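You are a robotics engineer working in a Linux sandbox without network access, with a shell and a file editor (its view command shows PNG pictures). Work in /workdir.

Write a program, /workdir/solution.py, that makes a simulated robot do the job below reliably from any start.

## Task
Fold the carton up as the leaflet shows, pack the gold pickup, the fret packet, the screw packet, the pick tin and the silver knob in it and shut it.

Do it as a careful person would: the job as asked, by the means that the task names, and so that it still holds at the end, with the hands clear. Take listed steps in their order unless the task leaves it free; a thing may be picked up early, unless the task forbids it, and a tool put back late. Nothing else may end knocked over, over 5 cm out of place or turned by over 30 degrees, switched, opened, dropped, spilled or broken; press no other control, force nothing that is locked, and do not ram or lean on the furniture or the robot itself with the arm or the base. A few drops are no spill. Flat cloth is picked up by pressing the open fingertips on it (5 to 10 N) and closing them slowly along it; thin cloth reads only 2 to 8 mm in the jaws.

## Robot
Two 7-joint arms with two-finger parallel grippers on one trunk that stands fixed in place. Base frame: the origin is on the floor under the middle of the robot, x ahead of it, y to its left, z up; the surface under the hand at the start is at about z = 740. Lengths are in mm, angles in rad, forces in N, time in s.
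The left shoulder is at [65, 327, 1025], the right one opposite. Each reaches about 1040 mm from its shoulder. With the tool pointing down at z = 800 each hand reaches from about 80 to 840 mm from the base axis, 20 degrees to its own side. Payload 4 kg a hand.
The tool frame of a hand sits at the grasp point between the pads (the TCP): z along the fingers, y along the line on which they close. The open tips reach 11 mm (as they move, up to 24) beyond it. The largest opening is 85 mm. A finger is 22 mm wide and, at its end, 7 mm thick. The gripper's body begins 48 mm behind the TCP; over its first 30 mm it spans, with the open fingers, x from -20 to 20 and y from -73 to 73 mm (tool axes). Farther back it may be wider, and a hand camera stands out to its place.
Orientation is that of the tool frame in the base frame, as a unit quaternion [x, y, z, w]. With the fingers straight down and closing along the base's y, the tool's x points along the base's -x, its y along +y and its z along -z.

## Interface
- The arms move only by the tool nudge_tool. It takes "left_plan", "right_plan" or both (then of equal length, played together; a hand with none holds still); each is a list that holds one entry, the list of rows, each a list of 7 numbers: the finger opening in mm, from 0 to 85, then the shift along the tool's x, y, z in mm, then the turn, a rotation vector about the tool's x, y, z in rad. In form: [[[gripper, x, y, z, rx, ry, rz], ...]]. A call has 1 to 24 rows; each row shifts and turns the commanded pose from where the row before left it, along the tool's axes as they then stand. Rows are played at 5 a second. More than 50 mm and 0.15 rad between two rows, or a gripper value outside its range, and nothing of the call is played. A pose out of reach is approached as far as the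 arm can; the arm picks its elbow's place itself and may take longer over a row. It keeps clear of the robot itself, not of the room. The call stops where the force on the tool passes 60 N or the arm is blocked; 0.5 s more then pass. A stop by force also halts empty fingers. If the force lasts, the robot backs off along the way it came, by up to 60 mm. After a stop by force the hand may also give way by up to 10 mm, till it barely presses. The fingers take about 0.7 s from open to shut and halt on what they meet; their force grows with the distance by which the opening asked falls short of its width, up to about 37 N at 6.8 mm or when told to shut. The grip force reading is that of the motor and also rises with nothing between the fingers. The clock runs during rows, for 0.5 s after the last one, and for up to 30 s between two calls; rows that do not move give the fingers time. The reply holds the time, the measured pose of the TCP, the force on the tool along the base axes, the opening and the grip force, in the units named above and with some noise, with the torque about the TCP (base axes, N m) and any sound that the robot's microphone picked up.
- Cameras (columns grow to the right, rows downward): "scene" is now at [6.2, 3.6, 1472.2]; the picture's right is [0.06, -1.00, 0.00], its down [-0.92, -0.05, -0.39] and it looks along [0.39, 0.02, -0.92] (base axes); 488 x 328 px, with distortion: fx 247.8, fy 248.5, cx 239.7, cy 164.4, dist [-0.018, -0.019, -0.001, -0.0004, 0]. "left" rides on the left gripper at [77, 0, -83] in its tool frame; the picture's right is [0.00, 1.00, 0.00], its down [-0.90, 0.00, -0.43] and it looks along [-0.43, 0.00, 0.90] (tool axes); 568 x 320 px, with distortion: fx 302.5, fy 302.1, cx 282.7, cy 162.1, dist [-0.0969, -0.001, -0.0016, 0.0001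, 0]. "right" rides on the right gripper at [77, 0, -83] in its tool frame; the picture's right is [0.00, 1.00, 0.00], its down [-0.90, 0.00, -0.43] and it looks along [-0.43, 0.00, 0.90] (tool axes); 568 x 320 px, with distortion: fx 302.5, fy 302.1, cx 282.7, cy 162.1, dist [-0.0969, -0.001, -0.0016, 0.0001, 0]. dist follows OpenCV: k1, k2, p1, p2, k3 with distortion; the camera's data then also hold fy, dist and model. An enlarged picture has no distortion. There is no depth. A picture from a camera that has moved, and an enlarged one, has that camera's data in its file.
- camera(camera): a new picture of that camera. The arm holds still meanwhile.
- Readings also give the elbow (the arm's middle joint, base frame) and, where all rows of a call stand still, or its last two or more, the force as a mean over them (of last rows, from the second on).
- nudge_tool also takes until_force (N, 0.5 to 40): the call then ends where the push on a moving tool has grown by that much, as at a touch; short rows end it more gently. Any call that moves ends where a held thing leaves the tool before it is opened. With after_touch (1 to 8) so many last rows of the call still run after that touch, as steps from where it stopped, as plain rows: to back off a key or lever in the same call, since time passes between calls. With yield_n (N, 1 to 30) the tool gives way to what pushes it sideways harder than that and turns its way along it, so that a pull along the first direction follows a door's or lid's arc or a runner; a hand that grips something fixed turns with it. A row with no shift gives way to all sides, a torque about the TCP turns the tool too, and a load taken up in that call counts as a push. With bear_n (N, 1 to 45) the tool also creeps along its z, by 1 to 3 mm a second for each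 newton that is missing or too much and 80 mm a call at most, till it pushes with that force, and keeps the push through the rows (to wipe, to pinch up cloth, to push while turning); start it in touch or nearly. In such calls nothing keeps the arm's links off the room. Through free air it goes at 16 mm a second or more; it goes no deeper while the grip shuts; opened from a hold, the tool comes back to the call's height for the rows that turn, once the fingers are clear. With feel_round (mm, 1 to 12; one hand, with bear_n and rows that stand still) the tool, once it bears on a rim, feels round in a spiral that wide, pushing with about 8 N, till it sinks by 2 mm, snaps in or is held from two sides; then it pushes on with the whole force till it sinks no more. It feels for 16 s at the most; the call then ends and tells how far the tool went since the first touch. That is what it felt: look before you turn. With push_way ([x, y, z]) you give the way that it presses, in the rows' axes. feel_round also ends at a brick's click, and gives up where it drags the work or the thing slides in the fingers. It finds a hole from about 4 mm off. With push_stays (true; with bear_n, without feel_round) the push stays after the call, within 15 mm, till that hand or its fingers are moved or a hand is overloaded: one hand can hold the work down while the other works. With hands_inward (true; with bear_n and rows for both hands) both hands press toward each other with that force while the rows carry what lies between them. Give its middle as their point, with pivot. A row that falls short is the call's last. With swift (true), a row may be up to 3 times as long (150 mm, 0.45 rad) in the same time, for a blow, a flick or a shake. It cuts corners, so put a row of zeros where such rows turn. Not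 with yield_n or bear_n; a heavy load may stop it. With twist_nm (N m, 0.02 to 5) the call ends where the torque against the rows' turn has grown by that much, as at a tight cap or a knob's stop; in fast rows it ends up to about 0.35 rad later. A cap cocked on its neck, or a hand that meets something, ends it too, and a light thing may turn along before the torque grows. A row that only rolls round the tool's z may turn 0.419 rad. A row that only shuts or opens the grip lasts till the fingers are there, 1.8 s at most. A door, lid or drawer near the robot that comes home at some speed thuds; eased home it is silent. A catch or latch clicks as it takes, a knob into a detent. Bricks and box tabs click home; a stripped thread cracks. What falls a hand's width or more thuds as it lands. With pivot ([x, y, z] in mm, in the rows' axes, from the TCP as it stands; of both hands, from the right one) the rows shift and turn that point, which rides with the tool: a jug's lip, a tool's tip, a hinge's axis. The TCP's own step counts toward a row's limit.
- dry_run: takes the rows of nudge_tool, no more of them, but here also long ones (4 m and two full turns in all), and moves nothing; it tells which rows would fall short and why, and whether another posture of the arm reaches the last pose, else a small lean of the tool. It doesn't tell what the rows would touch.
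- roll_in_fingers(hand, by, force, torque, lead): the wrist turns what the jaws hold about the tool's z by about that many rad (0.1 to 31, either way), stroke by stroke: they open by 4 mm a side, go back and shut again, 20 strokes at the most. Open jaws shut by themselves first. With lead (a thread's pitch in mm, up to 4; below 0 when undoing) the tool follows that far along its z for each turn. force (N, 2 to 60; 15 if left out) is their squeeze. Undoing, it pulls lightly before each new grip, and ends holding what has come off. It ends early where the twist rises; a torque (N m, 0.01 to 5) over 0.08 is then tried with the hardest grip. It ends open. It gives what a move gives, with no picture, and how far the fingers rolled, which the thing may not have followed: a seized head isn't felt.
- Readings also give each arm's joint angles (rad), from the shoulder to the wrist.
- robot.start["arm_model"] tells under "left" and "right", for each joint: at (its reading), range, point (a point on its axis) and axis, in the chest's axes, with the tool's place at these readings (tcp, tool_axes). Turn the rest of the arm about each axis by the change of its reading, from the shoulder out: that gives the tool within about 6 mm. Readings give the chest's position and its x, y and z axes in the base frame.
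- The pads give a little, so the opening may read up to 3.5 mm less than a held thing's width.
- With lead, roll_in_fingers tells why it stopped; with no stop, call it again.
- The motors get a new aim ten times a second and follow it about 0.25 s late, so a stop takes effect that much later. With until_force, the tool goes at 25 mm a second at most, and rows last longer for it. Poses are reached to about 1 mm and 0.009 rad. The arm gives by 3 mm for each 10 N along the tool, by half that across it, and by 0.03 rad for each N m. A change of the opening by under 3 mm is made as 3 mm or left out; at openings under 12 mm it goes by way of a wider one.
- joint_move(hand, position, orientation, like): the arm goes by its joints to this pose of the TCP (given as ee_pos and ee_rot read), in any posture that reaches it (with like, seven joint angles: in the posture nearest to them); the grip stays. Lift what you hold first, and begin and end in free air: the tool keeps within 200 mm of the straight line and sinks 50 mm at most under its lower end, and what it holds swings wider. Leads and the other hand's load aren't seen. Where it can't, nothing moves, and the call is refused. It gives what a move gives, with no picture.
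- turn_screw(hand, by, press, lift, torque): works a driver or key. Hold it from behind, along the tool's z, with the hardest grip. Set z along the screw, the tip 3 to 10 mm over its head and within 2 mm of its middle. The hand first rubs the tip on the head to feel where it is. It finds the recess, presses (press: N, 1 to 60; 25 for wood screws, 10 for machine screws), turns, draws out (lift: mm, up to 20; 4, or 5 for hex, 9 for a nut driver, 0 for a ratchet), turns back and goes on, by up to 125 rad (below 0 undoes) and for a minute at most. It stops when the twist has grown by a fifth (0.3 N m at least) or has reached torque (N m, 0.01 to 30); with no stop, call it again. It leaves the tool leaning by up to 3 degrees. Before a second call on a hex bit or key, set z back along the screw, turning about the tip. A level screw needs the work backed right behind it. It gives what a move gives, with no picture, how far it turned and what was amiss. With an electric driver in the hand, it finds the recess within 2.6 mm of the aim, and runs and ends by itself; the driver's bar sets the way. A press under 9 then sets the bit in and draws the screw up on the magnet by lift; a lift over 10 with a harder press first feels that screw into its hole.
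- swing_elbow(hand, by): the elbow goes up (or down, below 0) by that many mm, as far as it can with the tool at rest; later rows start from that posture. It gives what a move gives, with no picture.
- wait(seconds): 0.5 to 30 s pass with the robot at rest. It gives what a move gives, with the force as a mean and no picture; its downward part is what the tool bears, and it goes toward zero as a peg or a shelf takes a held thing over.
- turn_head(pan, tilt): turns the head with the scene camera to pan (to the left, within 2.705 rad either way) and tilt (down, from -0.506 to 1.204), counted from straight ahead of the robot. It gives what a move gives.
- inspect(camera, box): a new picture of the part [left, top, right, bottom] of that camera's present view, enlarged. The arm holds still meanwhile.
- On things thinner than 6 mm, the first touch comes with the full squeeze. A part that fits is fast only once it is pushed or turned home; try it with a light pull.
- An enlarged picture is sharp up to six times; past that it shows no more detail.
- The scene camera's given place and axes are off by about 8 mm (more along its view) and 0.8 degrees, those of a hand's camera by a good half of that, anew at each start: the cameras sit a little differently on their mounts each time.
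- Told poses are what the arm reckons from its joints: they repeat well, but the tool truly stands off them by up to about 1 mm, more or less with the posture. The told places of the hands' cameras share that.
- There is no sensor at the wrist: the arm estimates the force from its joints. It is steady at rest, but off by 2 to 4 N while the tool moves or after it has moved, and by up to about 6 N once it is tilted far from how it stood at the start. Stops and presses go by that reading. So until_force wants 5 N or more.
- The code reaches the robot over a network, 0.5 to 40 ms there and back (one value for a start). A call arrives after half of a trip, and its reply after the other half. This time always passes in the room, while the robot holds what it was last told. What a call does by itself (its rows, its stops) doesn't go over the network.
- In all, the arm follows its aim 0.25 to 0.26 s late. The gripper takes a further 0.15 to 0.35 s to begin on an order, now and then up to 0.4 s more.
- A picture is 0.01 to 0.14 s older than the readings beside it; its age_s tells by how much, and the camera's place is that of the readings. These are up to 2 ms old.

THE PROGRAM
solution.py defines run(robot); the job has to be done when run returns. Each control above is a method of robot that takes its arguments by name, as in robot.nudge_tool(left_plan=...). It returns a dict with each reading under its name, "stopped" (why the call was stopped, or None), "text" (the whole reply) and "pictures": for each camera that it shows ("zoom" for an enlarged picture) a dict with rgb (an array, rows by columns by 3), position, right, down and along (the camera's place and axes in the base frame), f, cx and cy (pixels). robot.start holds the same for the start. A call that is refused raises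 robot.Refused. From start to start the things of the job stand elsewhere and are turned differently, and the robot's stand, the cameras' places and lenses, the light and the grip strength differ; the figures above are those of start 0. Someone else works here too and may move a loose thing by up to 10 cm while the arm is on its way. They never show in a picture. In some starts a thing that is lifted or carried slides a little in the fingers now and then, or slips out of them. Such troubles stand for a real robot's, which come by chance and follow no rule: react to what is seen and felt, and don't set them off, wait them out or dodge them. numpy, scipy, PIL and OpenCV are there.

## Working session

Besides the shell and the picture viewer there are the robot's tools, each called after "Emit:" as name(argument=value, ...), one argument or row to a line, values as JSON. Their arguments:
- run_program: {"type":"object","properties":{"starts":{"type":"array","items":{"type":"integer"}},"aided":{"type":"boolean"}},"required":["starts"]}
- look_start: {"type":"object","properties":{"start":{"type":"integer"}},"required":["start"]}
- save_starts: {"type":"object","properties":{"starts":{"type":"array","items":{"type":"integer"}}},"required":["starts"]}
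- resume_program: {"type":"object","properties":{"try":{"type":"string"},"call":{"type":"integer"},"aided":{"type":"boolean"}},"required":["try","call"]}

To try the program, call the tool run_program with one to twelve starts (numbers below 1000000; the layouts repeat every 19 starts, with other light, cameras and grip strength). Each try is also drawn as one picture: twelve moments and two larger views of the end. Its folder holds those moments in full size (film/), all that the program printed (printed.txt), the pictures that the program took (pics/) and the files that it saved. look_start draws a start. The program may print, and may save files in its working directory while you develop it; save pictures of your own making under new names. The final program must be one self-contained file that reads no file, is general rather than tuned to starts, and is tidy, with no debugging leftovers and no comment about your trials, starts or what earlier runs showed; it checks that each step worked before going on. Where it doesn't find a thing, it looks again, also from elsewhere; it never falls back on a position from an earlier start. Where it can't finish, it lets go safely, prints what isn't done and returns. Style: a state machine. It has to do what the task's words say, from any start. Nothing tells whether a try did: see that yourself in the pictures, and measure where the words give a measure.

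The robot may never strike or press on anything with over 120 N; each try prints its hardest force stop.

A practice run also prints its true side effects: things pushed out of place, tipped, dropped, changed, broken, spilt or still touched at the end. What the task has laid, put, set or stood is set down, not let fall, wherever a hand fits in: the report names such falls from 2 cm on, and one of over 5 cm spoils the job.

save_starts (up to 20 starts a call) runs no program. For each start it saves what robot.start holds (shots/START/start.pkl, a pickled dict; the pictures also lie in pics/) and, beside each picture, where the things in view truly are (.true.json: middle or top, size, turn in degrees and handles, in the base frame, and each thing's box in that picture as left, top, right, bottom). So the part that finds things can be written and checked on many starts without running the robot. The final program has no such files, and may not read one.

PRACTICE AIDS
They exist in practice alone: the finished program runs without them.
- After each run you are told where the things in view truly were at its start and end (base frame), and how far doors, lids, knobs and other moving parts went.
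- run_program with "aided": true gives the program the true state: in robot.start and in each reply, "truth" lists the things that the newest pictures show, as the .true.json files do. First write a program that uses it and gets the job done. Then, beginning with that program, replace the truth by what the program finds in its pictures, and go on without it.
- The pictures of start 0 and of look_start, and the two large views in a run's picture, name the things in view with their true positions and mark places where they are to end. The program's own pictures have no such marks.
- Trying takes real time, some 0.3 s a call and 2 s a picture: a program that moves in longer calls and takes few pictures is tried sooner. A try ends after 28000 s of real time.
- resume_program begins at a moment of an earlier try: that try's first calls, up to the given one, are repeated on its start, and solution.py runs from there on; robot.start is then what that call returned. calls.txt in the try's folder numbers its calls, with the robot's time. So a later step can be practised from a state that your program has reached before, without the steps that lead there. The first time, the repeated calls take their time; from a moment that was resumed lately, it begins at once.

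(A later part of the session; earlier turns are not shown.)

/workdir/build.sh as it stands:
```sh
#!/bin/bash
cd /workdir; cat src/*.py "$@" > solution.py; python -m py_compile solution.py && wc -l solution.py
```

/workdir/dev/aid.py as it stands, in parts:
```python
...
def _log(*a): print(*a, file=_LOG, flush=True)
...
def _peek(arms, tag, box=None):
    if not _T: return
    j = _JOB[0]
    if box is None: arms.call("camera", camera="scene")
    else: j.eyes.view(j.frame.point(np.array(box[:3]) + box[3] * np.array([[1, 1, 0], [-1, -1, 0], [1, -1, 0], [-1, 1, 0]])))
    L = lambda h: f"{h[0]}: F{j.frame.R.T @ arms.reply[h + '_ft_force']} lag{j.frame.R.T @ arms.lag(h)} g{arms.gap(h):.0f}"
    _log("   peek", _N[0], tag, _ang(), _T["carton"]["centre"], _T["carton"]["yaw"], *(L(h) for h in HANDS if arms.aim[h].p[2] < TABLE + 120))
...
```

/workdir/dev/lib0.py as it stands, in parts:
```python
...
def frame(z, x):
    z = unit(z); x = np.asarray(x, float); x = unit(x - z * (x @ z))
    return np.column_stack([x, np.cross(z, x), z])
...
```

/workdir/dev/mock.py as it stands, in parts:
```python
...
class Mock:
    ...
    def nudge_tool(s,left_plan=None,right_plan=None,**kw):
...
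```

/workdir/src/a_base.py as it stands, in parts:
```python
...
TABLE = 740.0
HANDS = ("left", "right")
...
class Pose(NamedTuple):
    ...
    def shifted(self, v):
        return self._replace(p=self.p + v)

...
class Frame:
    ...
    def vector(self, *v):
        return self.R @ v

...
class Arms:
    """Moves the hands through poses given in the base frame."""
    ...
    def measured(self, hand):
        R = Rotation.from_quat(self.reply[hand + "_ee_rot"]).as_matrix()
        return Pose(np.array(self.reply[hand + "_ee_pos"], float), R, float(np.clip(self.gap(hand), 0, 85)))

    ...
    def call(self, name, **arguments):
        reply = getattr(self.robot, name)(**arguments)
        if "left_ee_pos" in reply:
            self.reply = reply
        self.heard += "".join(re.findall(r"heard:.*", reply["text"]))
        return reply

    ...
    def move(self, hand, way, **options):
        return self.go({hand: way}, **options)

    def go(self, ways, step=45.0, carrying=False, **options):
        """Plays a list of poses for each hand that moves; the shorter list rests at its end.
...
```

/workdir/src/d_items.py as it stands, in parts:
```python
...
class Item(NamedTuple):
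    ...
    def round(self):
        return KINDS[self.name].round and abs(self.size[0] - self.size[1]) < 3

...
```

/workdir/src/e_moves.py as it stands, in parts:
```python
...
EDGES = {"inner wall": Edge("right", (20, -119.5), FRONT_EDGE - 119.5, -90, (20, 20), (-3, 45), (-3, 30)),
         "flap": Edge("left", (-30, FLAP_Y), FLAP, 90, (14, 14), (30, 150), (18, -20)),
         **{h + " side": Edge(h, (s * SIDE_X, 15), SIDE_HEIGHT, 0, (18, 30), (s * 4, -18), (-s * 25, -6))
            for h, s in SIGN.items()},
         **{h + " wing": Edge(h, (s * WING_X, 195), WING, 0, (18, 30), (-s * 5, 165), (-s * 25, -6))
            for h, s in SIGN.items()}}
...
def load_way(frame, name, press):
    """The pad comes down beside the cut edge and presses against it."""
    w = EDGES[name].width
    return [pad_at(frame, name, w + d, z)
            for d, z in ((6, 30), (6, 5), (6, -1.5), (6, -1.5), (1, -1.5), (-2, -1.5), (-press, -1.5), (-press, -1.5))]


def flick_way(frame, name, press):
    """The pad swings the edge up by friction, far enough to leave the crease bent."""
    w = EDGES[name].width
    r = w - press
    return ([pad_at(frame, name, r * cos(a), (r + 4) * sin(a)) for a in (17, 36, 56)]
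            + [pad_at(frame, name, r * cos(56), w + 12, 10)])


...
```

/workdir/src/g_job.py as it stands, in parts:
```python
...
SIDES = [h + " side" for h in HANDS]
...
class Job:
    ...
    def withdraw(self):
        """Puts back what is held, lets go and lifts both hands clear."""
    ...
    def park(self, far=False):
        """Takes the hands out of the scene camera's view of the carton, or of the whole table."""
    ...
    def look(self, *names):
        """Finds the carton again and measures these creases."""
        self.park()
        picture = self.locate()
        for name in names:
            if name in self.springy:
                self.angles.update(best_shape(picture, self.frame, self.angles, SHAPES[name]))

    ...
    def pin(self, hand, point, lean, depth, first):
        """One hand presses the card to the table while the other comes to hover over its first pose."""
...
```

```bash
cd /workdir; for s in 14 0 12; do echo "#### $s"; ./lg 052_start$s | grep -E "RW|RS [0-9]|peek|force|STOP" | cut -c1-170 | tail -22; done; ls runs/052_start0; cat dev/res.py; cat dev/mont.py
```

```text
#### 14
   force 194 crease:1270 < fold_sides:1478 {'left': 41, 'right': 4}
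      RS 15/0 BAD
   force 197 pin:1240 < take_up:1249 < crease:1264 < fold_sides:1478 {'left': 42, 'right': 0}
   force 198 take_up:1254 < crease:1264 < fold_sides:1478 {'left': 47, 'right': 15}
   force 199 take_up:1255 < crease:1264 < fold_sides:1478 {'left': 47, 'right': 1}
   force 200 take_up:1256 < crease:1264 < fold_sides:1478 {'left': 42, 'right': 3}
   force 201 crease:1265 < fold_sides:1478 {'left': 41, 'right': 11}
   force 203 crease:1270 < fold_sides:1478 {'left': 42, 'right': 2}
      RS 84/86 
      RS 84/86 
      RS 84/86 
      RS 78/78 
      RS 78/78 
      RS 84/81 
   STOP 243 roll_front:1516 < lock_front:1543 stopped in row 23 (right hand): the held thing left the tool; 
      RW 0/None 
      RW 0/None 
      RW 0/None 
      RW 0/None 
      RW 0/None 
      RW 0/None 
   peek 341 end IW=93 LBE=97 LFE=90 LW=96 LS=89 RBE=96 RFE=90 RS=89 WT=86 [398.0, 169.0, 742.0] -92.0
#### 0
   force 99 take_up:1254 < crease:1264 < fold_sides:1478 {'left': 37, 'right': 15}
   force 100 take_up:1255 < crease:1264 < fold_sides:1478 {'left': 37, 'right': 2}
      RS 72/84 BAD
      RS 72/84 BAD
      RS 72/84 BAD
      RS 74/76 
      RS 72/76 
      RS 72/80 BAD
   STOP 176 roll_front:1516 < lock_front:1543 stopped in row 23 (right hand): the held thing left the tool; 
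      RW 0/None 
      RW 0/None 
      RW 0/None 
      RW 0/None 
      RW 0/None 
      RW 84/None 
   peek 280 end LBE=95 LFE=90 LS=89 RBE=94 RFE=90 RS=89 WT=89 [400.0, 198.0, 742.0] -91.0
#### 12
   force 95 pin:1240 < take_up:1249 < crease:1264 < fold_sides:1478 {'left': 38, 'right': 2}
   force 96 take_up:1254 < crease:1264 < fold_sides:1478 {'left': 44, 'right': 14}
   force 97 take_up:1255 < crease:1264 < fold_sides:1478 {'left': 44, 'right': 2}
   force 98 take_up:1256 < crease:1264 < fold_sides:1478 {'left': 39, 'right': 3}
   force 99 crease:1265 < fold_sides:1478 {'left': 38, 'right': 12}
   force 101 crease:1270 < fold_sides:1478 {'left': 39, 'right': 1}
      RS 84/86 
      RS 84/86 
      RS 84/86 
      RS 78/78 
      RS 78/78 
      RS 82/82 
      RW 86/None 
      RW 86/None 
      RW 86/None 
      RW 86/None 
      RW 86/None 
      RW 86/None 
   peek 242 end IW=90 LBE=94 LFE=90 LW=98 LS=89 RBE=95 RFE=90 RS=89 WT=89 [398.0, 174.0, 742.0] -91.0
calls.txt
film
film.png
log.txt
pics
printed.txt
rec.jsonl
solution.py
states.pkl
"""res.py <run dir> <call> [extra dev files] -> solution.py resuming at that state"""
import sys,pickle,json,os,subprocess,numpy as np
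d,n=sys.argv[1],int(sys.argv[2]); S=None
if os.path.exists(d+'/states.pkl'):
    f=open(d+'/states.pkl','rb')
    while True:
        try: r=pickle.load(f)
        except EOFError: break
        if r[0]==n: S=r
else:
    R=[json.loads(l) for l in open(d+'/rec.jsonl')]; cams={}
    for r in R:
        if r['n']<=n+3: cams[r['kw']['camera']]=(r['mount'],r['green'])
    cams['right']=(next((r['mount'] for r in R if r['kw']['camera']=='right' and any(r['mount'])),[0]*6),cams['right'][1])
    r=[r for r in R if r['n']<=n][-1]; name=[l.split()[1] for l in open(d+'/log.txt') if f' call {n} ' in l][-1]
    S=(n,name,dict(place=r['place'],goal=None,angles=r['angles'],springy=r['springy'],packed={},cams=cams,gaps={}))
np.set_printoptions(precision=6)
open('/workdir/tmp/resume.py','w').write('from numpy import array, float32\nRESUME = '+repr(S)+'\n')
subprocess.run(['/workdir/build.sh','dev/aid.py','tmp/resume.py',*sys.argv[3:]]); print(S[1],{k:round(v) for k,v in S[2]['angles'].items()})
import sys,glob
from PIL import Image, ImageDraw
def mont(fs,out,cols=3,scale=1.0):
    ims=[Image.open(f).convert('RGB') for f in fs]
    ims=[i.resize((int(i.width*scale),int(i.height*scale)),Image.LANCZOS) if scale!=1 else i for i in ims]
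    w=max(i.width for i in ims); h=max(i.height for i in ims)
    W=Image.new('RGB',(w*min(cols,len(ims)),h*((len(ims)+cols-1)//cols)))
    for k,(im,f) in enumerate(zip(ims,fs)):
        ImageDraw.Draw(im).text((3,3),f.split('/')[-1][:-4],fill=(255,255,0))
        W.paste(im,(k%cols*w,k//cols*h))
    W.save(out)
if __name__=='__main__':
    run=sys.argv[1]
    d=sorted(glob.glob('/workdir/runs/*'))[-1] if run=='last' else sorted(glob.glob(f'/workdir/runs/{run}*'))[-1]
    pats=sys.argv[2].split(',')
    fs=sorted(set(f for p in pats for f in glob.glob(f'{d}/pics/{p}.png')))
    cols=int(sys.argv[3]) if len(sys.argv)>3 else 3
    sc=float(sys.argv[4]) if len(sys.argv)>4 else 1
    if len(sys.argv)>5:
        a,b=sys.argv[5].split(':'); fs=fs[int(a) if a else None:int(b) if b else None]
    mont(fs,'/workdir/tmp/m.png',cols,sc); print(d,len(fs))
```

```bash
cd /workdir; ls dev; sed -n 245,260p runs/052_start13/calls.txt | cut -c1-250; python dev/mont.py 052_start4 '*_right' 3 0.8 5:11; ls runs/052_start4/pics | grep right.png | head -20
```

```text
aid.py
chk.py
clear.py
col.py
ds.py
e1.py
e10.py
e11.py
e12.py
e13.py
e14.py
e15.py
e16.py
e17.py
e18.py
e19.py
e2.py
e20.py
e21.py
e3.py
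e4.py
e5.py
e6.py
e7.py
e8.py
e9.py
kin.py
lib0.py
lib1.py
mock.py
mock2.py
mock3.py
mont.py
opt.py
paths.py
rect.py
res.py
s1.py
t1.py
t10.py
t11.py
t2.py
t3.py
t4.py
t5.py
t6.py
t7.py
t8.py
t9.py
top.py
x1.py
x2.py
x3.py
x4.py
x5.py
x6.py
245 393.3 s nudge_tool
246 394.8 s nudge_tool
247 397.7 s nudge_tool
248 408.2 s wait
249 410.9 s nudge_tool
250 413.4 s nudge_tool
251 413.4 s inspect
252 417.7 s nudge_tool
253 419.8 s nudge_tool
254 421.3 s nudge_tool
255 423.0 s nudge_tool
256 425.9 s nudge_tool
257 436.4 s wait
258 438.3 s nudge_tool
259 440.6 s nudge_tool
260 440.7 s inspect
/workdir/runs/052_start4 6
000_right.png
187_right.png
189_right.png
192_right.png
356_right.png
366_right.png
375_right.png
385_right.png
393_right.png
396_right.png
405_right.png
407_right.png
416_right.png
418_right.png
427_right.png
429_right.png
439_right.png
441_right.png
450_right.png
452_right.png
```

```bash
cd /workdir; python dev/mont.py 052_start4 '39[36]_right,40[57]_right' 2 1.0
```

```text
/workdir/runs/052_start4 4
```

View /workdir/tmp/m.png

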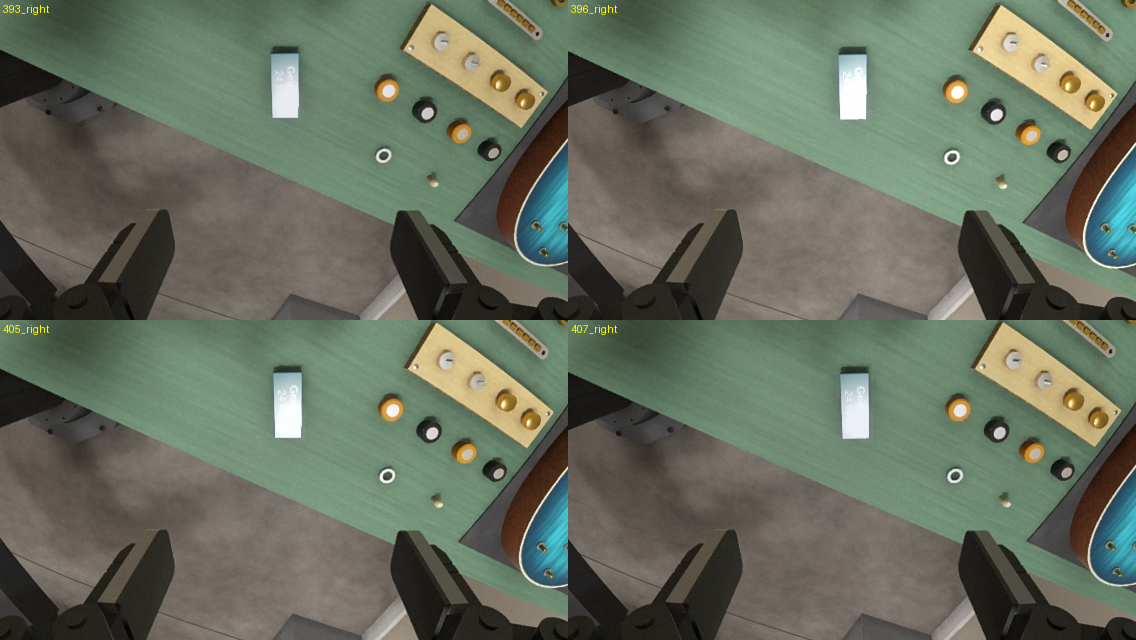

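```bash
cd /workdir; cat > dev/x7.py <<'EOF'
def _main(j, state):
    j.look(*SIDES)
    name = "right side"; edge, frame, arms = EDGES[name], j.frame, j.arms
    load = load_way(frame, name, 10)
    j.pin("left", edge.pin, edge.pin_lean, 16, load[0])
    pinned = arms.aim["left"]; braced = pinned.shifted(frame.vector(1, 0, 0) * 6)
    for i, p in enumerate(load):
        arms.go({"right": [p] * 2, "left": [pinned if i < 5 else braced]})
        if i > 0: _peek(arms, f"load{i}", (135, 15, 0, 45))
    for i, p in enumerate(flick_way(frame, name, 10)):
        arms.move("right", [p]); _peek(arms, f"flick{i}", (135, 15, 0, 45))
    j.withdraw(); j.park(far=True)
    r = arms.robot.nudge_tool(right_plan=[[[0, -45, 0, 0, 0, 0, 0]] * 14 + [[0, 45, 0, 0, 0, 0, 0]] * 10])
    print(r["text"][:900], r["stopped"])
EOF
python dev/res.py runs/052_start13 249 dev/x7.py
```

```text
1803 solution.py
fold_sides {'left side': 84, 'right side': 84}
```

Emit:
resume_program(
  try="052_start13",
  call=249,
  aided=true,
)

```text
start 13: the program ran to its end; ended at 445 s after 34 calls; force stops 0; side effects: none; picture: runs/053_start13/film.png
truly, at the start (base frame, mm): carton middle [514.0, 103.0, 741.0], turned -39.0 degrees; gold pickup middle [610.0, -132.0, 751.0], turned 9.0 degrees; carton inside top [515.0, 104.0, 743.0], turned -39.0 degrees; fret packet middle [696.0, -16.0, 749.0], turned -71.0 degrees; screw packet middle [847.0, -117.0, 750.0], turned -176.0 degrees; pick tin middle [799.0, 61.0, 748.0], turned 49.0 degrees; silver knob middle [810.0, -52.0, 750.0], turned 28.0 degrees; carton back wall middle [572.0, 175.0, 741.0], turned to -0.0 degrees (shut 90.0, open 0.0); carton left back ear middle [474.0, 253.0, 741.0], turned to 0.0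 degrees (shut 90.0, open 0.0); carton left side middle [416.0, 181.0, 741.0], turned to 0.0 degrees (shut 90.0, open 0.0); carton right front ear middle [553.0, -49.0, 741.0], turned to -0.0 degrees (shut 90.0, open 0.0); carton lid middle [627.0, 244.0, 741.0], turned to -0.0 degrees (shut 90.0, open 0.0); carton left lid wing middle [539.0, 318.0, 741.0], turned to 0.0 degrees (shut 90.0, open 0.0); carton front wall middle [456.0, 30.0, 741.0], turned to -0.0 degrees (shut 90.0, open 0.0); carton left front ear middle [357.0, 107.0, 741.0], turned to -0.0 degrees (shut 90.0, open 0.0); carton inner wall middle [423.0, -11.0, 741.0], turned to -0.0 degrees (shut 90.0, open 0.0)
truly, at the end (base frame, mm): carton middle [468.0, 171.0, 742.0], turned -89.0 degrees; gold pickup middle [610.0, -132.0, 751.0], turned 9.0 degrees; carton inside top [470.0, 171.0, 743.0], turned -89.0 degrees; fret packet middle [696.0, -16.0, 749.0], turned -71.0 degrees; screw packet middle [847.0, -117.0, 750.0], turned -176.0 degrees; pick tin middle [799.0, 61.0, 748.0], turned 49.0 degrees; care case middle [407.0, 583.0, 756.0], turned -45.0 degrees; carton left front ear middle [371.0, 278.0, 765.0], turned to -10.1 degrees (shut 90.0, open 0.0); carton left side middle [466.0, 274.0, 765.0], turned to 85.8 degrees (shut 90.0, open 0.0); carton inner wall middle [322.0, 168.0, 742.0], turned to -0.0 degrees (shut 90.0, open 0.0); carton left back ear middle [558.0, 281.0, 765.0], turned to -10.2 degrees (shut 90.0, open 0.0); carton wall top middle [348.0, 169.0, 742.0], turned to -0.0 degrees (shut 90.0, open 0.0); carton front wall middle [375.0, 169.0, 742.0], turned to 0.0 degrees (shut 90.0, open 0.0)
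truly, parts that move: carton back wall turns from 90 (shut) to 0 (open) degrees: -0 at the start, -0 to 0.1 on the way, -0 at the end; carton left back ear turns from 90 (shut) to 0 (open) degrees: 0 at the start, -24.4 to 0.4 on the way, -10.2 at the end; carton left side turns from 90 (shut) to 0 (open) degrees: 0 at the start, 0 to 144.8 on the way, 85.8 at the end; carton right front ear turns from 90 (shut) to 0 (open) degrees: -0 at the start, -0 to 0.1 on the way, 0.1 at the end; carton lid turns from 90 (shut) to 0 (open) degrees: -0 at the start, -0 to -0 on the way, -0 at the end; carton left lid wing turns from 90 (shut) to 0 (open) degrees: 0 at the start, 0 to 0 on the way, 0 at the end; carton front wall turns from 90 (shut) to 0 (open) degrees: -0 at the start, -0 to -0 on the way, 0 at the end; carton left front ear turns from 90 (shut) to 0 (open) degrees: -0 at the start, -24.4 to 0.3 on the way, -10.1 at the end
t: 445.0
left_ee_pos: [300.4, 450.2, 1064.8]
left_ee_rot: [-0.26, 0.966, 0.001, 0.001]
left_ft_force: [2.2, 1.1, 0.5]
left_torque: [-0.1, 0.42, -0.22]
left_gripper_width: 0.0
left_grip_force: 26.8
left_joint angles: [-1.798, 0.548, -1.969, 1.861, 0.503, 1.52, 2.358]
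left_elbow: [-2.0, 536.0, 1387.0]
right_ee_pos: [625.9, -641.1, 1063.5]
right_ee_rot: [0.262, 0.965, -0.001, 0.0]
right_ft_force: [-0.8, -0.3, -0.2]
right_torque: [-0.03, -0.01, 0.13]
right_gripper_width: 0.0
right_grip_force: 27.2
right_joint angles: [2.539, -1.061, 1.986, 0.164, 1.082, 2.009, 3.047]
right_elbow: [368.9, -524.1, 1235.0]
right hand out of reach, approached as far as the arm can: row 9 (row 9: joint 6, 7 at its end (1 is at the shoulder); short by 27.0 mm and 0.0 rad)
right joints allow a turn about the tool's z of: [6.109, 0.0]
chest position: [0.0, -0.2, 1024.8]
chest axes: [[1.0, 0.0, 0.0], [0.0, 1.0, 0.0], None
50s LBE=-10 LFE=-10 LS=86 {}
```

```bash
cd /workdir; ./lg 053 | cut -c1-220; python dev/mont.py 053 '*_zoom' 4 0.6 1:12
```

```text
   fit [468.2 172.5 -88.9] share 0.78 err [-0.8  0.5  0.1] tilt 0 | LBE=-10 LFE=-10 LS=86
      LS 84/86 
      RS 0/0 
   force 253 pin:1240 < _main:1794 {'left': 36, 'right': 1}
   force 254 _main:1797 {'left': 37, 'right': 1}
   force 255 _main:1797 {'left': 36, 'right': 1}
   peek 256 load1 LFE=-10 LS=86 [469.0, 172.0, 741.0] -89.0 l: F[-8.   0.5 35.6] lag[-1.4  0.6 13.3] g0 r: F[-0.7 -0.3 -0.5] lag[-0.1 -0.5 -0.4] g36
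   force 257 _main:1797 {'left': 36, 'right': 5}
   peek 258 load2 LFE=-10 LS=86 [469.0, 172.0, 741.0] -89.0 l: F[-7.8  0.6 35.3] lag[-1.3  0.6 13.3] g0 r: F[ 0.1 -1.9  5.1] lag[-0.1  0.5  1.5] g36
   force 259 _main:1797 {'left': 36, 'right': 6}
   peek 260 load3 LFE=-10 LS=86 [469.0, 172.0, 741.0] -89.0 l: F[-7.8  0.4 35.5] lag[-1.3  0.6 13.3] g0 r: F[ 0.2 -2.   5.2] lag[-0.1  0.5  1.5] g36
   force 261 _main:1797 {'left': 36, 'right': 5}
   peek 262 load4 LFE=-10 LS=86 [469.0, 172.0, 741.0] -89.0 l: F[-7.9  0.6 35.6] lag[-1.3  0.6 13.3] g0 r: F[ 2.1 -0.   4.7] lag[1.3 1.1 1.1] g36
   force 263 _main:1797 {'left': 42, 'right': 6}
   peek 264 load5 LFE=-10 LS=86 [469.0, 172.0, 741.0] -89.0 l: F[-17.3  -0.6  38.1] lag[-7.   0.7 13.3] g0 r: F[3.5 1.5 4.3] lag[1.3 0.9 1.1] g36
   force 265 _main:1797 {'left': 41, 'right': 14}
   peek 266 load6 LFE=-10 LS=86 [469.0, 172.0, 741.0] -89.0 l: F[-17.3  -0.8  37.7] lag[-6.9  0.7 13.3] g0 r: F[12.9 -1.   6.1] lag[8.  0.9 1.1] g38
   force 267 _main:1797 {'left': 42, 'right': 14}
   peek 268 load7 LFE=-10 LS=86 [469.0, 172.0, 741.0] -89.0 l: F[-17.3  -0.3  37.8] lag[-6.7  0.6 13.5] g0 r: F[12.8 -0.9  6.2] lag[7.9 0.9 1. ] g38
   force 269 _main:1800 {'left': 42, 'right': 13}
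   peek 270 flick0 LFE=-10 LS=86 RS=11 [469.0, 172.0, 741.0] -89.0 l: F[-17.3  -0.6  38. ] lag[-6.7  0.6 13.5] g0 r: F[12.7 -0.3 -2.1] lag[ 8.6  1.1 -3.8] g38
   force 271 _main:1800 {'left': 41, 'right': 14}
   peek 272 flick1 LFE=-10 LS=86 RS=31 [469.0, 172.0, 741.0] -89.0 l: F[-17.2  -0.2  37.5] lag[-6.7  0.6 13.5] g0 r: F[13.4 -1.3  2.4] lag[ 8.2  1.  -1.5] g38
   force 273 _main:1800 {'left': 41, 'right': 12}
   peek 274 flick2 LFE=-10 LS=86 RS=53 [469.0, 172.0, 741.0] -89.0 l: F[-17.2  -0.3  37.5] lag[-6.7  0.6 13.5] g0 r: F[10.4 -1.4  5.5] lag[6.2 1.3 1.8] g38
   force 275 _main:1800 {'left': 41, 'right': 2}
   peek 276 flick3 LFE=-10 LS=86 RS=23 [469.0, 171.0, 741.0] -89.0 l: F[-15.9  -0.6  37.7] lag[-6.3  0.8 13.5] g0 r: F[-0.7 -0.6 -1.3] lag[ 0.6  0.  -0.5] g36
   joints 278 park:1158 < _main:1801 right [-14.  -6.  12. 109.   1.  77. 176.]
   joints 279 park:1161 < _main:1801 right [-14.  -6.  12. 108.   1.  77. 176.]
   joints 281 jump:165 < park:1162 < _main:1801 right [-14.  -6.  12. 108.   1.  77. 175.]
   peek 282 end LBE=-10 LFE=-10 LS=86 [468.0, 171.0, 742.0] -89.0
/workdir/runs/053_start13 11
```

View /workdir/tmp/m.png

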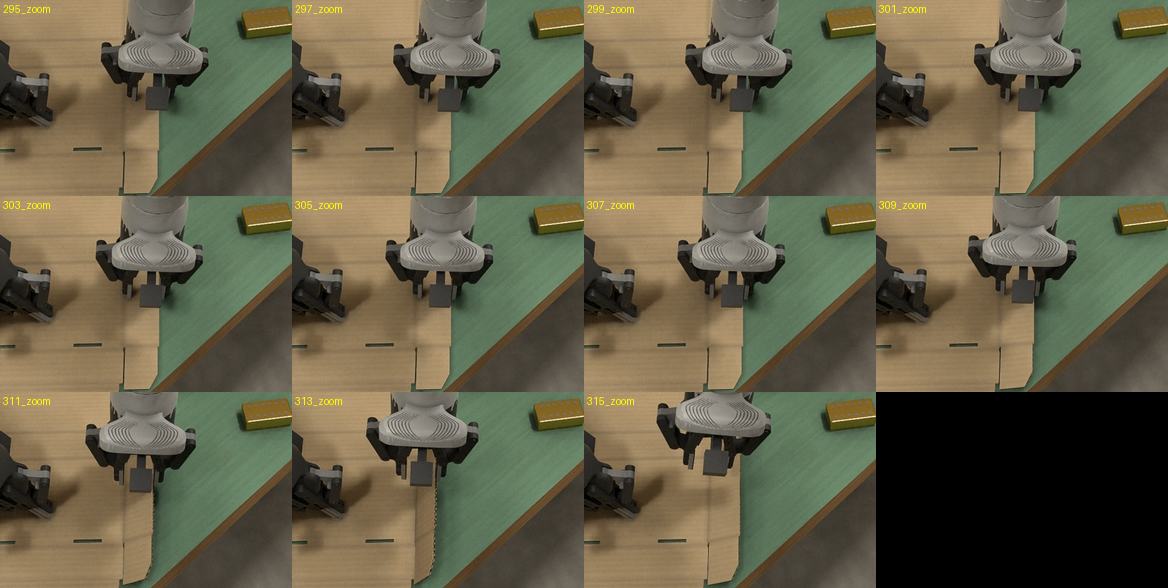

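```bash
cd /workdir; cat > dev/x7.py <<'EOF'
def _main(j, state):
    j.look(*SIDES)
    name = "right side"; edge, frame, arms = EDGES[name], j.frame, j.arms
    for rep in range(3):
        load = load_way(frame, name, 10)
        j.pin("left", edge.pin, edge.pin_lean, 16, load[0])
        pinned = arms.aim["left"]; braced = pinned.shifted(frame.vector(1, 0, 0) * 6)
        n = (8, 7, 6)[rep]
        arms.go({"right": load[:n], "left": ([pinned] * 5 + [braced])})
        _peek(arms, f"load{n}", (135, 15, 0, 45)); j.eyes.arms.call("inspect", camera="right", box=[200, 100, 440, 300])
        arms.go({"right": [load[-1].shifted(frame.vector(16, 0, 0)), load[0]], "left": [pinned]})
        j.withdraw(); j.look(*SIDES); frame = j.frame
EOF
python dev/res.py runs/052_start13 249 dev/x7.py
```

```text
1801 solution.py
fold_sides {'left side': 84, 'right side': 84}
```

Emit:
resume_program(
  try="052_start13",
  call=249,
  aided=true,
)

```text
start 13: the program ran to its end; ended at 447 s after 28 calls; force stops 0; side effects: none; picture: runs/054_start13/film.png
truly, at the start (base frame, mm): carton middle [514.0, 103.0, 741.0], turned -39.0 degrees; gold pickup middle [610.0, -132.0, 751.0], turned 9.0 degrees; carton inside top [515.0, 104.0, 743.0], turned -39.0 degrees; fret packet middle [696.0, -16.0, 749.0], turned -71.0 degrees; screw packet middle [847.0, -117.0, 750.0], turned -176.0 degrees; pick tin middle [799.0, 61.0, 748.0], turned 49.0 degrees; silver knob middle [810.0, -52.0, 750.0], turned 28.0 degrees; carton back wall middle [572.0, 175.0, 741.0], turned to -0.0 degrees (shut 90.0, open 0.0); carton left back ear middle [474.0, 253.0, 741.0], turned to 0.0 degrees (shut 90.0, open 0.0); carton left side middle [416.0, 181.0,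 741.0], turned to 0.0 degrees (shut 90.0, open 0.0); carton right front ear middle [553.0, -49.0, 741.0], turned to -0.0 degrees (shut 90.0, open 0.0); carton lid middle [627.0, 244.0, 741.0], turned to -0.0 degrees (shut 90.0, open 0.0); carton left lid wing middle [539.0, 318.0, 741.0], turned to 0.0 degrees (shut 90.0, open 0.0); carton front wall middle [456.0, 30.0, 741.0], turned to -0.0 degrees (shut 90.0, open 0.0); carton left front ear middle [357.0, 107.0, 741.0], turned to -0.0 degrees (shut 90.0, open 0.0); carton inner wall middle [423.0, -11.0, 741.0], turned to -0.0 degrees (shut 90.0, open 0.0)
truly, at the end (base frame, mm): carton middle [464.0, 180.0, 741.0], turned -90.0 degrees; gold pickup middle [610.0, -132.0, 751.0], turned 9.0 degrees; carton inside top [466.0, 180.0, 743.0], turned -90.0 degrees; fret packet middle [696.0, -16.0, 749.0], turned -71.0 degrees; pick tin middle [799.0, 61.0, 748.0], turned 49.0 degrees; silver knob middle [810.0, -52.0, 750.0], turned 28.0 degrees; carton left side middle [464.0, 283.0, 765.0], turned to 85.7 degrees (shut 90.0, open 0.0); carton left front ear middle [369.0, 288.0, 765.0], turned to -10.1 degrees (shut 90.0, open 0.0); carton left back ear middle [556.0, 288.0, 765.0], turned to -10.2 degrees (shut 90.0, open 0.0); carton right side middle [464.0, 55.0, 742.0], turned to 0.1 degrees (shut 90.0, open 0.0); care case middle [407.0, 583.0, 756.0], turned -45.0 degrees; carton right front ear middle [369.0, 55.0, 742.0], turned to 0.1 degrees (shut 90.0, open 0.0); carton right back ear middle [556.0, 55.0, 742.0], turned to 0.1 degrees (shut 90.0, open 0.0); carton left lid wing middle [647.0, 295.0, 742.0], turned to 0.0 degrees (shut 90.0, open 0.0); carton front wall middle [371.0, 180.0, 742.0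], turned to 0.0 degrees (shut 90.0, open 0.0); carton right lid wing middle [647.0, 66.0, 742.0], turned to 0.0 degrees (shut 90.0, open 0.0)
truly, parts that move: carton back wall turns from 90 (shut) to 0 (open) degrees: -0 at the start, -0 to -0 on the way, 0 at the end; carton left back ear turns from 90 (shut) to 0 (open) degrees: 0 at the start, -10.2 to 0 on the way, -10.2 at the end; carton left side turns from 90 (shut) to 0 (open) degrees: 0 at the start, 0 to 85.9 on the way, 85.7 at the end; carton right front ear turns from 90 (shut) to 0 (open) degrees: -0 at the start, -0 to 0.1 on the way, 0.1 at the end; carton lid turns from 90 (shut) to 0 (open) degrees: -0 at the start, -0 to -0 on the way, -0 at the end; carton left lid wing turns from 90 (shut) to 0 (open) degrees: 0 at the start, 0 to 0 on the way, 0 at the end; carton front wall turns from 90 (shut) to 0 (open) degrees: -0 at the start, -0 to -0 on the way, 0 at the end; carton left front ear turns from 90 (shut) to 0 (open) degrees: -0 at the start, -10.1 to -0 on the way, -10.1 at the end
54s LBE=-10 LFE=-10 LS=86 {}
```

```bash
cd /workdir; ./lg 054 | grep -E "peek|fit" | cut -c1-220; python dev/mont.py 054 '*_zoom' 3 0.7 1:9
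```

```text
   fit [468.1 172.8 -88.9] share 0.76 err [-0.9  0.8  0.1] tilt 0 | LBE=-10 LFE=-10 LS=86
   peek 255 load8 LBE=-10 LFE=-10 LS=86 [469.0, 172.0, 741.0] -89.0 l: F[-16.8  -1.4  40.1] lag[-7.7  0.2 13.2] g0 r: F[11.9 -1.   6.1] lag[7.8 0.8 0.7] g38
   fit [466.7 174.8 -89.2] share 0.90 err [-0.3  0.8 -0.2] tilt 0 | LBE=-10 LFE=-10 LS=86
   peek 263 load7 LBE=-10 LFE=-10 LS=86 [467.0, 174.0, 741.0] -89.0 l: F[-15.9   1.   42.1] lag[-6.6  0.1 13.1] g0 r: F[13.5 -0.9  7.2] lag[7.9 0.7 0.8] g38
   fit [465.4 177.4 -89.6] share 0.90 err [-0.6  0.4  0.4] tilt 0 | LBE=-10 LFE=-10 LS=86
   peek 271 load6 LBE=-10 LFE=-10 LS=86 [466.0, 177.0, 741.0] -90.0 l: F[-16.7   0.7  40.4] lag[-7.1  0.1 13.4] g0 r: F[ 5.3 -0.9  4.2] lag[ 0.8 -0.   1.2] g37
   fit [463.6 180.5 -90. ] share 0.90 err [-0.4  0.5  0. ] tilt 0 | LBE=-10 LFE=-10 LS=86
   peek 277 end LBE=-10 LFE=-10 LS=86 [464.0, 180.0, 741.0] -90.0
/workdir/runs/054_start13 8
```

```bash
cd /workdir; cat > dev/x7.py <<'EOF'
_go = Arms.go
def _g(self, ways, *a, **k):
    r = _go(self, ways, *a, **k)
    out = []
    for h in HANDS:
        if self.aim[h].p[2] > TABLE + 55 and h in ways:
            m = self.measured(h)
            out.append(f"{h[0]} {self.aim[h].p.round()} {m.p - self.aim[h].p} {1000 * Rotation.from_matrix(m.R @ self.aim[h].R.T).as_rotvec()}")
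    if out: _log("   lag", _N[0], *out)
    return r
Arms.go = _g
STOP_AT = ("fold_ears",)
EOF
./build.sh dev/aid.py dev/x7.py
```

```text
1799 solution.py
```

Emit:
run_program(
  starts=[13,0],
  aided=true,
)

```text
start 13: the program ran to its end; ended at 543 s after 347 calls; force stops 0; side effects: none; picture: runs/055_start13/film.png
truly, at the start (base frame, mm): carton middle [514.0, 103.0, 741.0], turned -39.0 degrees; gold pickup middle [610.0, -132.0, 751.0], turned 9.0 degrees; carton inside top [515.0, 104.0, 743.0], turned -39.0 degrees; fret packet middle [696.0, -16.0, 749.0], turned -71.0 degrees; screw packet middle [847.0, -117.0, 750.0], turned -176.0 degrees; pick tin middle [799.0, 61.0, 748.0], turned 49.0 degrees; silver knob middle [810.0, -52.0, 750.0], turned 28.0 degrees; carton back wall middle [572.0, 175.0, 741.0], turned to -0.0 degrees (shut 90.0, open 0.0); carton left back ear middle [474.0, 253.0, 741.0], turned to 0.0 degrees (shut 90.0, open 0.0); carton left side middle [416.0, 181.0, 741.0], turned to 0.0 degrees (shut 90.0, open 0.0); carton right front ear middle [553.0, -49.0, 741.0], turned to -0.0 degrees (shut 90.0, open 0.0); carton lid middle [627.0, 244.0, 741.0], turned to -0.0 degrees (shut 90.0, open 0.0); carton left lid wing middle [539.0, 318.0, 741.0], turned to 0.0 degrees (shut 90.0, open 0.0); carton front wall middle [456.0, 30.0, 741.0], turned to -0.0 degrees (shut 90.0, open 0.0); carton left front ear middle [357.0, 107.0, 741.0], turned to -0.0 degrees (shut 90.0, open 0.0); carton inner wall middle [423.0, -11.0, 741.0], turned to -0.0 degrees (shut 90.0, open 0.0)
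truly, at the end (base frame, mm): carton middle [471.0, 173.0, 741.0], turned -86.0 degrees; gold pickup middle [610.0, -132.0, 751.0], turned 9.0 degrees; carton inside top [473.0, 173.0, 743.0], turned -86.0 degrees; fret packet middle [696.0, -16.0, 749.0], turned -71.0 degrees; screw packet middle [847.0, -117.0, 750.0], turned -176.0 degrees; pick tin middle [799.0, 61.0, 748.0], turned 49.0 degrees; carton left side middle [463.0, 298.0, 742.0], turned to 0.0 degrees (shut 90.0, open 0.0); carton right side middle [479.0, 48.0, 742.0], turned to 0.3 degrees (shut 90.0, open 0.0); carton left back ear middle [555.0, 303.0, 742.0], turned to 0.2 degrees (shut 90.0, open 0.0); carton left front ear middle [369.0, 291.0, 742.0], turned to 0.1 degrees (shut 90.0, open 0.0); carton right front ear middle [385.0, 42.0, 742.0], turned to 0.0 degrees (shut 90.0, open 0.0); carton right back ear middle [571.0, 54.0, 742.0], turned to 0.1 degrees (shut 90.0, open 0.0); carton front wall middle [379.0, 167.0, 742.0], turned to 0.1 degrees (shut 90.0, open 0.0); carton back wall middle [564.0, 178.0, 741.0], turned to 0.0 degrees (shut 90.0, open 0.0); carton wall top middle [352.0, 165.0, 742.0], turned to -0.0 degrees (shut 90.0, open 0.0); carton inner wall middle [326.0, 163.0, 742.0], turned to -0.0 degrees (shut 90.0, open 0.0)
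truly, parts that move: carton back wall turns from 90 (shut) to 0 (open) degrees: -0 at the start, -0 to -0 on the way, 0 at the end; carton left back ear turns from 90 (shut) to 0 (open) degrees: 0 at the start, 0 to 0.2 on the way, 0.2 at the end; carton left side turns from 90 (shut) to 0 (open) degrees: 0 at the start, 0 to 0.2 on the way, 0 at the end; carton right front ear turns from 90 (shut) to 0 (open) degrees: -0 at the start, -0 to -0 on the way, 0 at the end; carton lid turns from 90 (shut) to 0 (open) degrees: -0 at the start, -0 to -0 on the way, -0 at the end; carton left lid wing turns from 90 (shut) to 0 (open) degrees: 0 at the start, 0 to 0.1 on the way, 0.1 at the end; carton front wall turns from 90 (shut) to 0 (open) degrees: -0 at the start, -0 to 0.1 on the way, 0.1 at the end; carton left front ear turns from 90 (shut) to 0 (open) degrees: -0 at the start, -0 to 0.2 on the way, 0.1 at the end
Gave up: placing the carton failed 30 times. Not done: place_blank, calibrate, fold_sides, fold_ears, raise_front, lock_front, place_box, crease_lid, raise_lid, pack, check_packing, shut.
748s  {}

start 0: the program ran to its end; ended at 187 s after 96 calls; force stops 0; side effects: none; picture: runs/055_start0/film.png
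truly, at the start (base frame, mm): carton middle [385.0, 260.0, 741.0], turned -110.0 degrees; gold pickup middle [607.0, -20.0, 751.0], turned 160.0 degrees; carton inside top [386.0, 259.0, 743.0], turned -110.0 degrees; fret packet middle [343.0, -54.0, 749.0], turned -101.0 degrees; screw packet middle [458.0, -96.0, 750.0], turned 148.0 degrees; pick tin middle [441.0, 31.0, 748.0], turned -151.0 degrees; silver knob middle [373.0, 57.0, 750.0], turned -70.0 degrees; carton left side middle [428.0, 377.0, 741.0], turned to 0.0 degrees (shut 90.0, open 0.0); amber volume knob middle [420.0, -225.0, 748.0], turned -90.0 degrees; thumbwheel post middle [490.0, -244.0, 760.0], turned -90.0 degrees; carton left back ear middle [515.0, 345.0, 741.0], turned to 0.0 degrees (shut 90.0, open 0.0); carton back wall middle [472.0, 228.0, 741.0], turned to -0.0 degrees (shut 90.0, open 0.0); carton right lid wing middle [517.0, 89.0, 741.0], turned to 0.0 degrees (shut 90.0, open 0.0); carton left front ear middle [339.0, 410.0, 741.0], turned to -0.0 degrees (shut 90.0, open 0.0); carton right back ear middle [428.0, 111.0, 741.0], turned to 0.0 degrees (shut 90.0, open 0.0); carton front wall middle [298.0, 292.0, 741.0], turned to -0.0 degrees (shut 90.0, open 0.0)
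truly, at the end (base frame, mm): carton middle [470.0, 263.0, 742.0], turned -101.0 degrees; gold pickup middle [607.0, -20.0, 751.0], turned 160.0 degrees; carton inside top [472.0, 263.0, 743.0], turned -101.0 degrees; fret packet middle [343.0, -54.0, 749.0], turned -101.0 degrees; screw packet middle [458.0, -96.0, 750.0], turned 148.0 degrees; pick tin middle [441.0, 31.0, 748.0], turned -151.0 degrees; silver knob middle [373.0, 57.0, 750.0], turned -70.0 degrees; amber volume knob middle [420.0, -225.0, 748.0], turned -90.0 degrees; thumbwheel post middle [490.0, -244.0, 760.0], turned -90.0 degrees; thumbwheel post middle [490.0, -288.0, 760.0], turned -90.0 degrees; black tone knob middle [420.0, -281.0, 748.0], turned -90.0 degrees; carton right back ear middle [541.0, 141.0, 765.0], turned to -7.0 degrees (shut 90.0, open 0.0); carton right side middle [451.0, 161.0, 765.0], turned to 84.9 degrees (shut 90.0, open 0.0); knurled switch nut middle [350.0, -270.0, 743.0], turned -90.0 degrees; carton left front ear middle [398.0, 388.0, 765.0], turned to -12.8 degrees (shut 90.0, open 0.0); carton right front ear middle [357.0, 175.0, 765.0], turned to -7.0 degrees (shut 90.0, open 0.0)
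truly, parts that move: carton left side turns from 90 (shut) to 0 (open) degrees: 0 at the start, 0 to 146.5 on the way, 86.9 at the end; carton left back ear turns from 90 (shut) to 0 (open) degrees: 0 at the start, -27.9 to 0.1 on the way, -12.8 at the end; carton back wall turns from 90 (shut) to 0 (open) degrees: -0 at the start, -0 to 0.1 on the way, 0.1 at the end; carton right lid wing turns from 90 (shut) to 0 (open) degrees: 0 at the start, 0 to 0 on the way, 0 at the end; carton left front ear turns from 90 (shut) to 0 (open) degrees: -0 at the start, -27.9 to -0 on the way, -12.8 at the end; carton right back ear turns from 90 (shut) to 0 (open) degrees: 0 at the start, -19.7 to 0.2 on the way, -7 at the end; carton front wall turns from 90 (shut) to 0 (open) degrees: -0 at the start, -0 to 0.1 on the way, 0 at the end; carton inner wall turns from 90 (shut) to 0 (open) degrees: -0 at the start, -0 to -0 on the way, -0 at the end
264s LFE=-13 RBE=-7 RFE=-7 RS=85 {}
```

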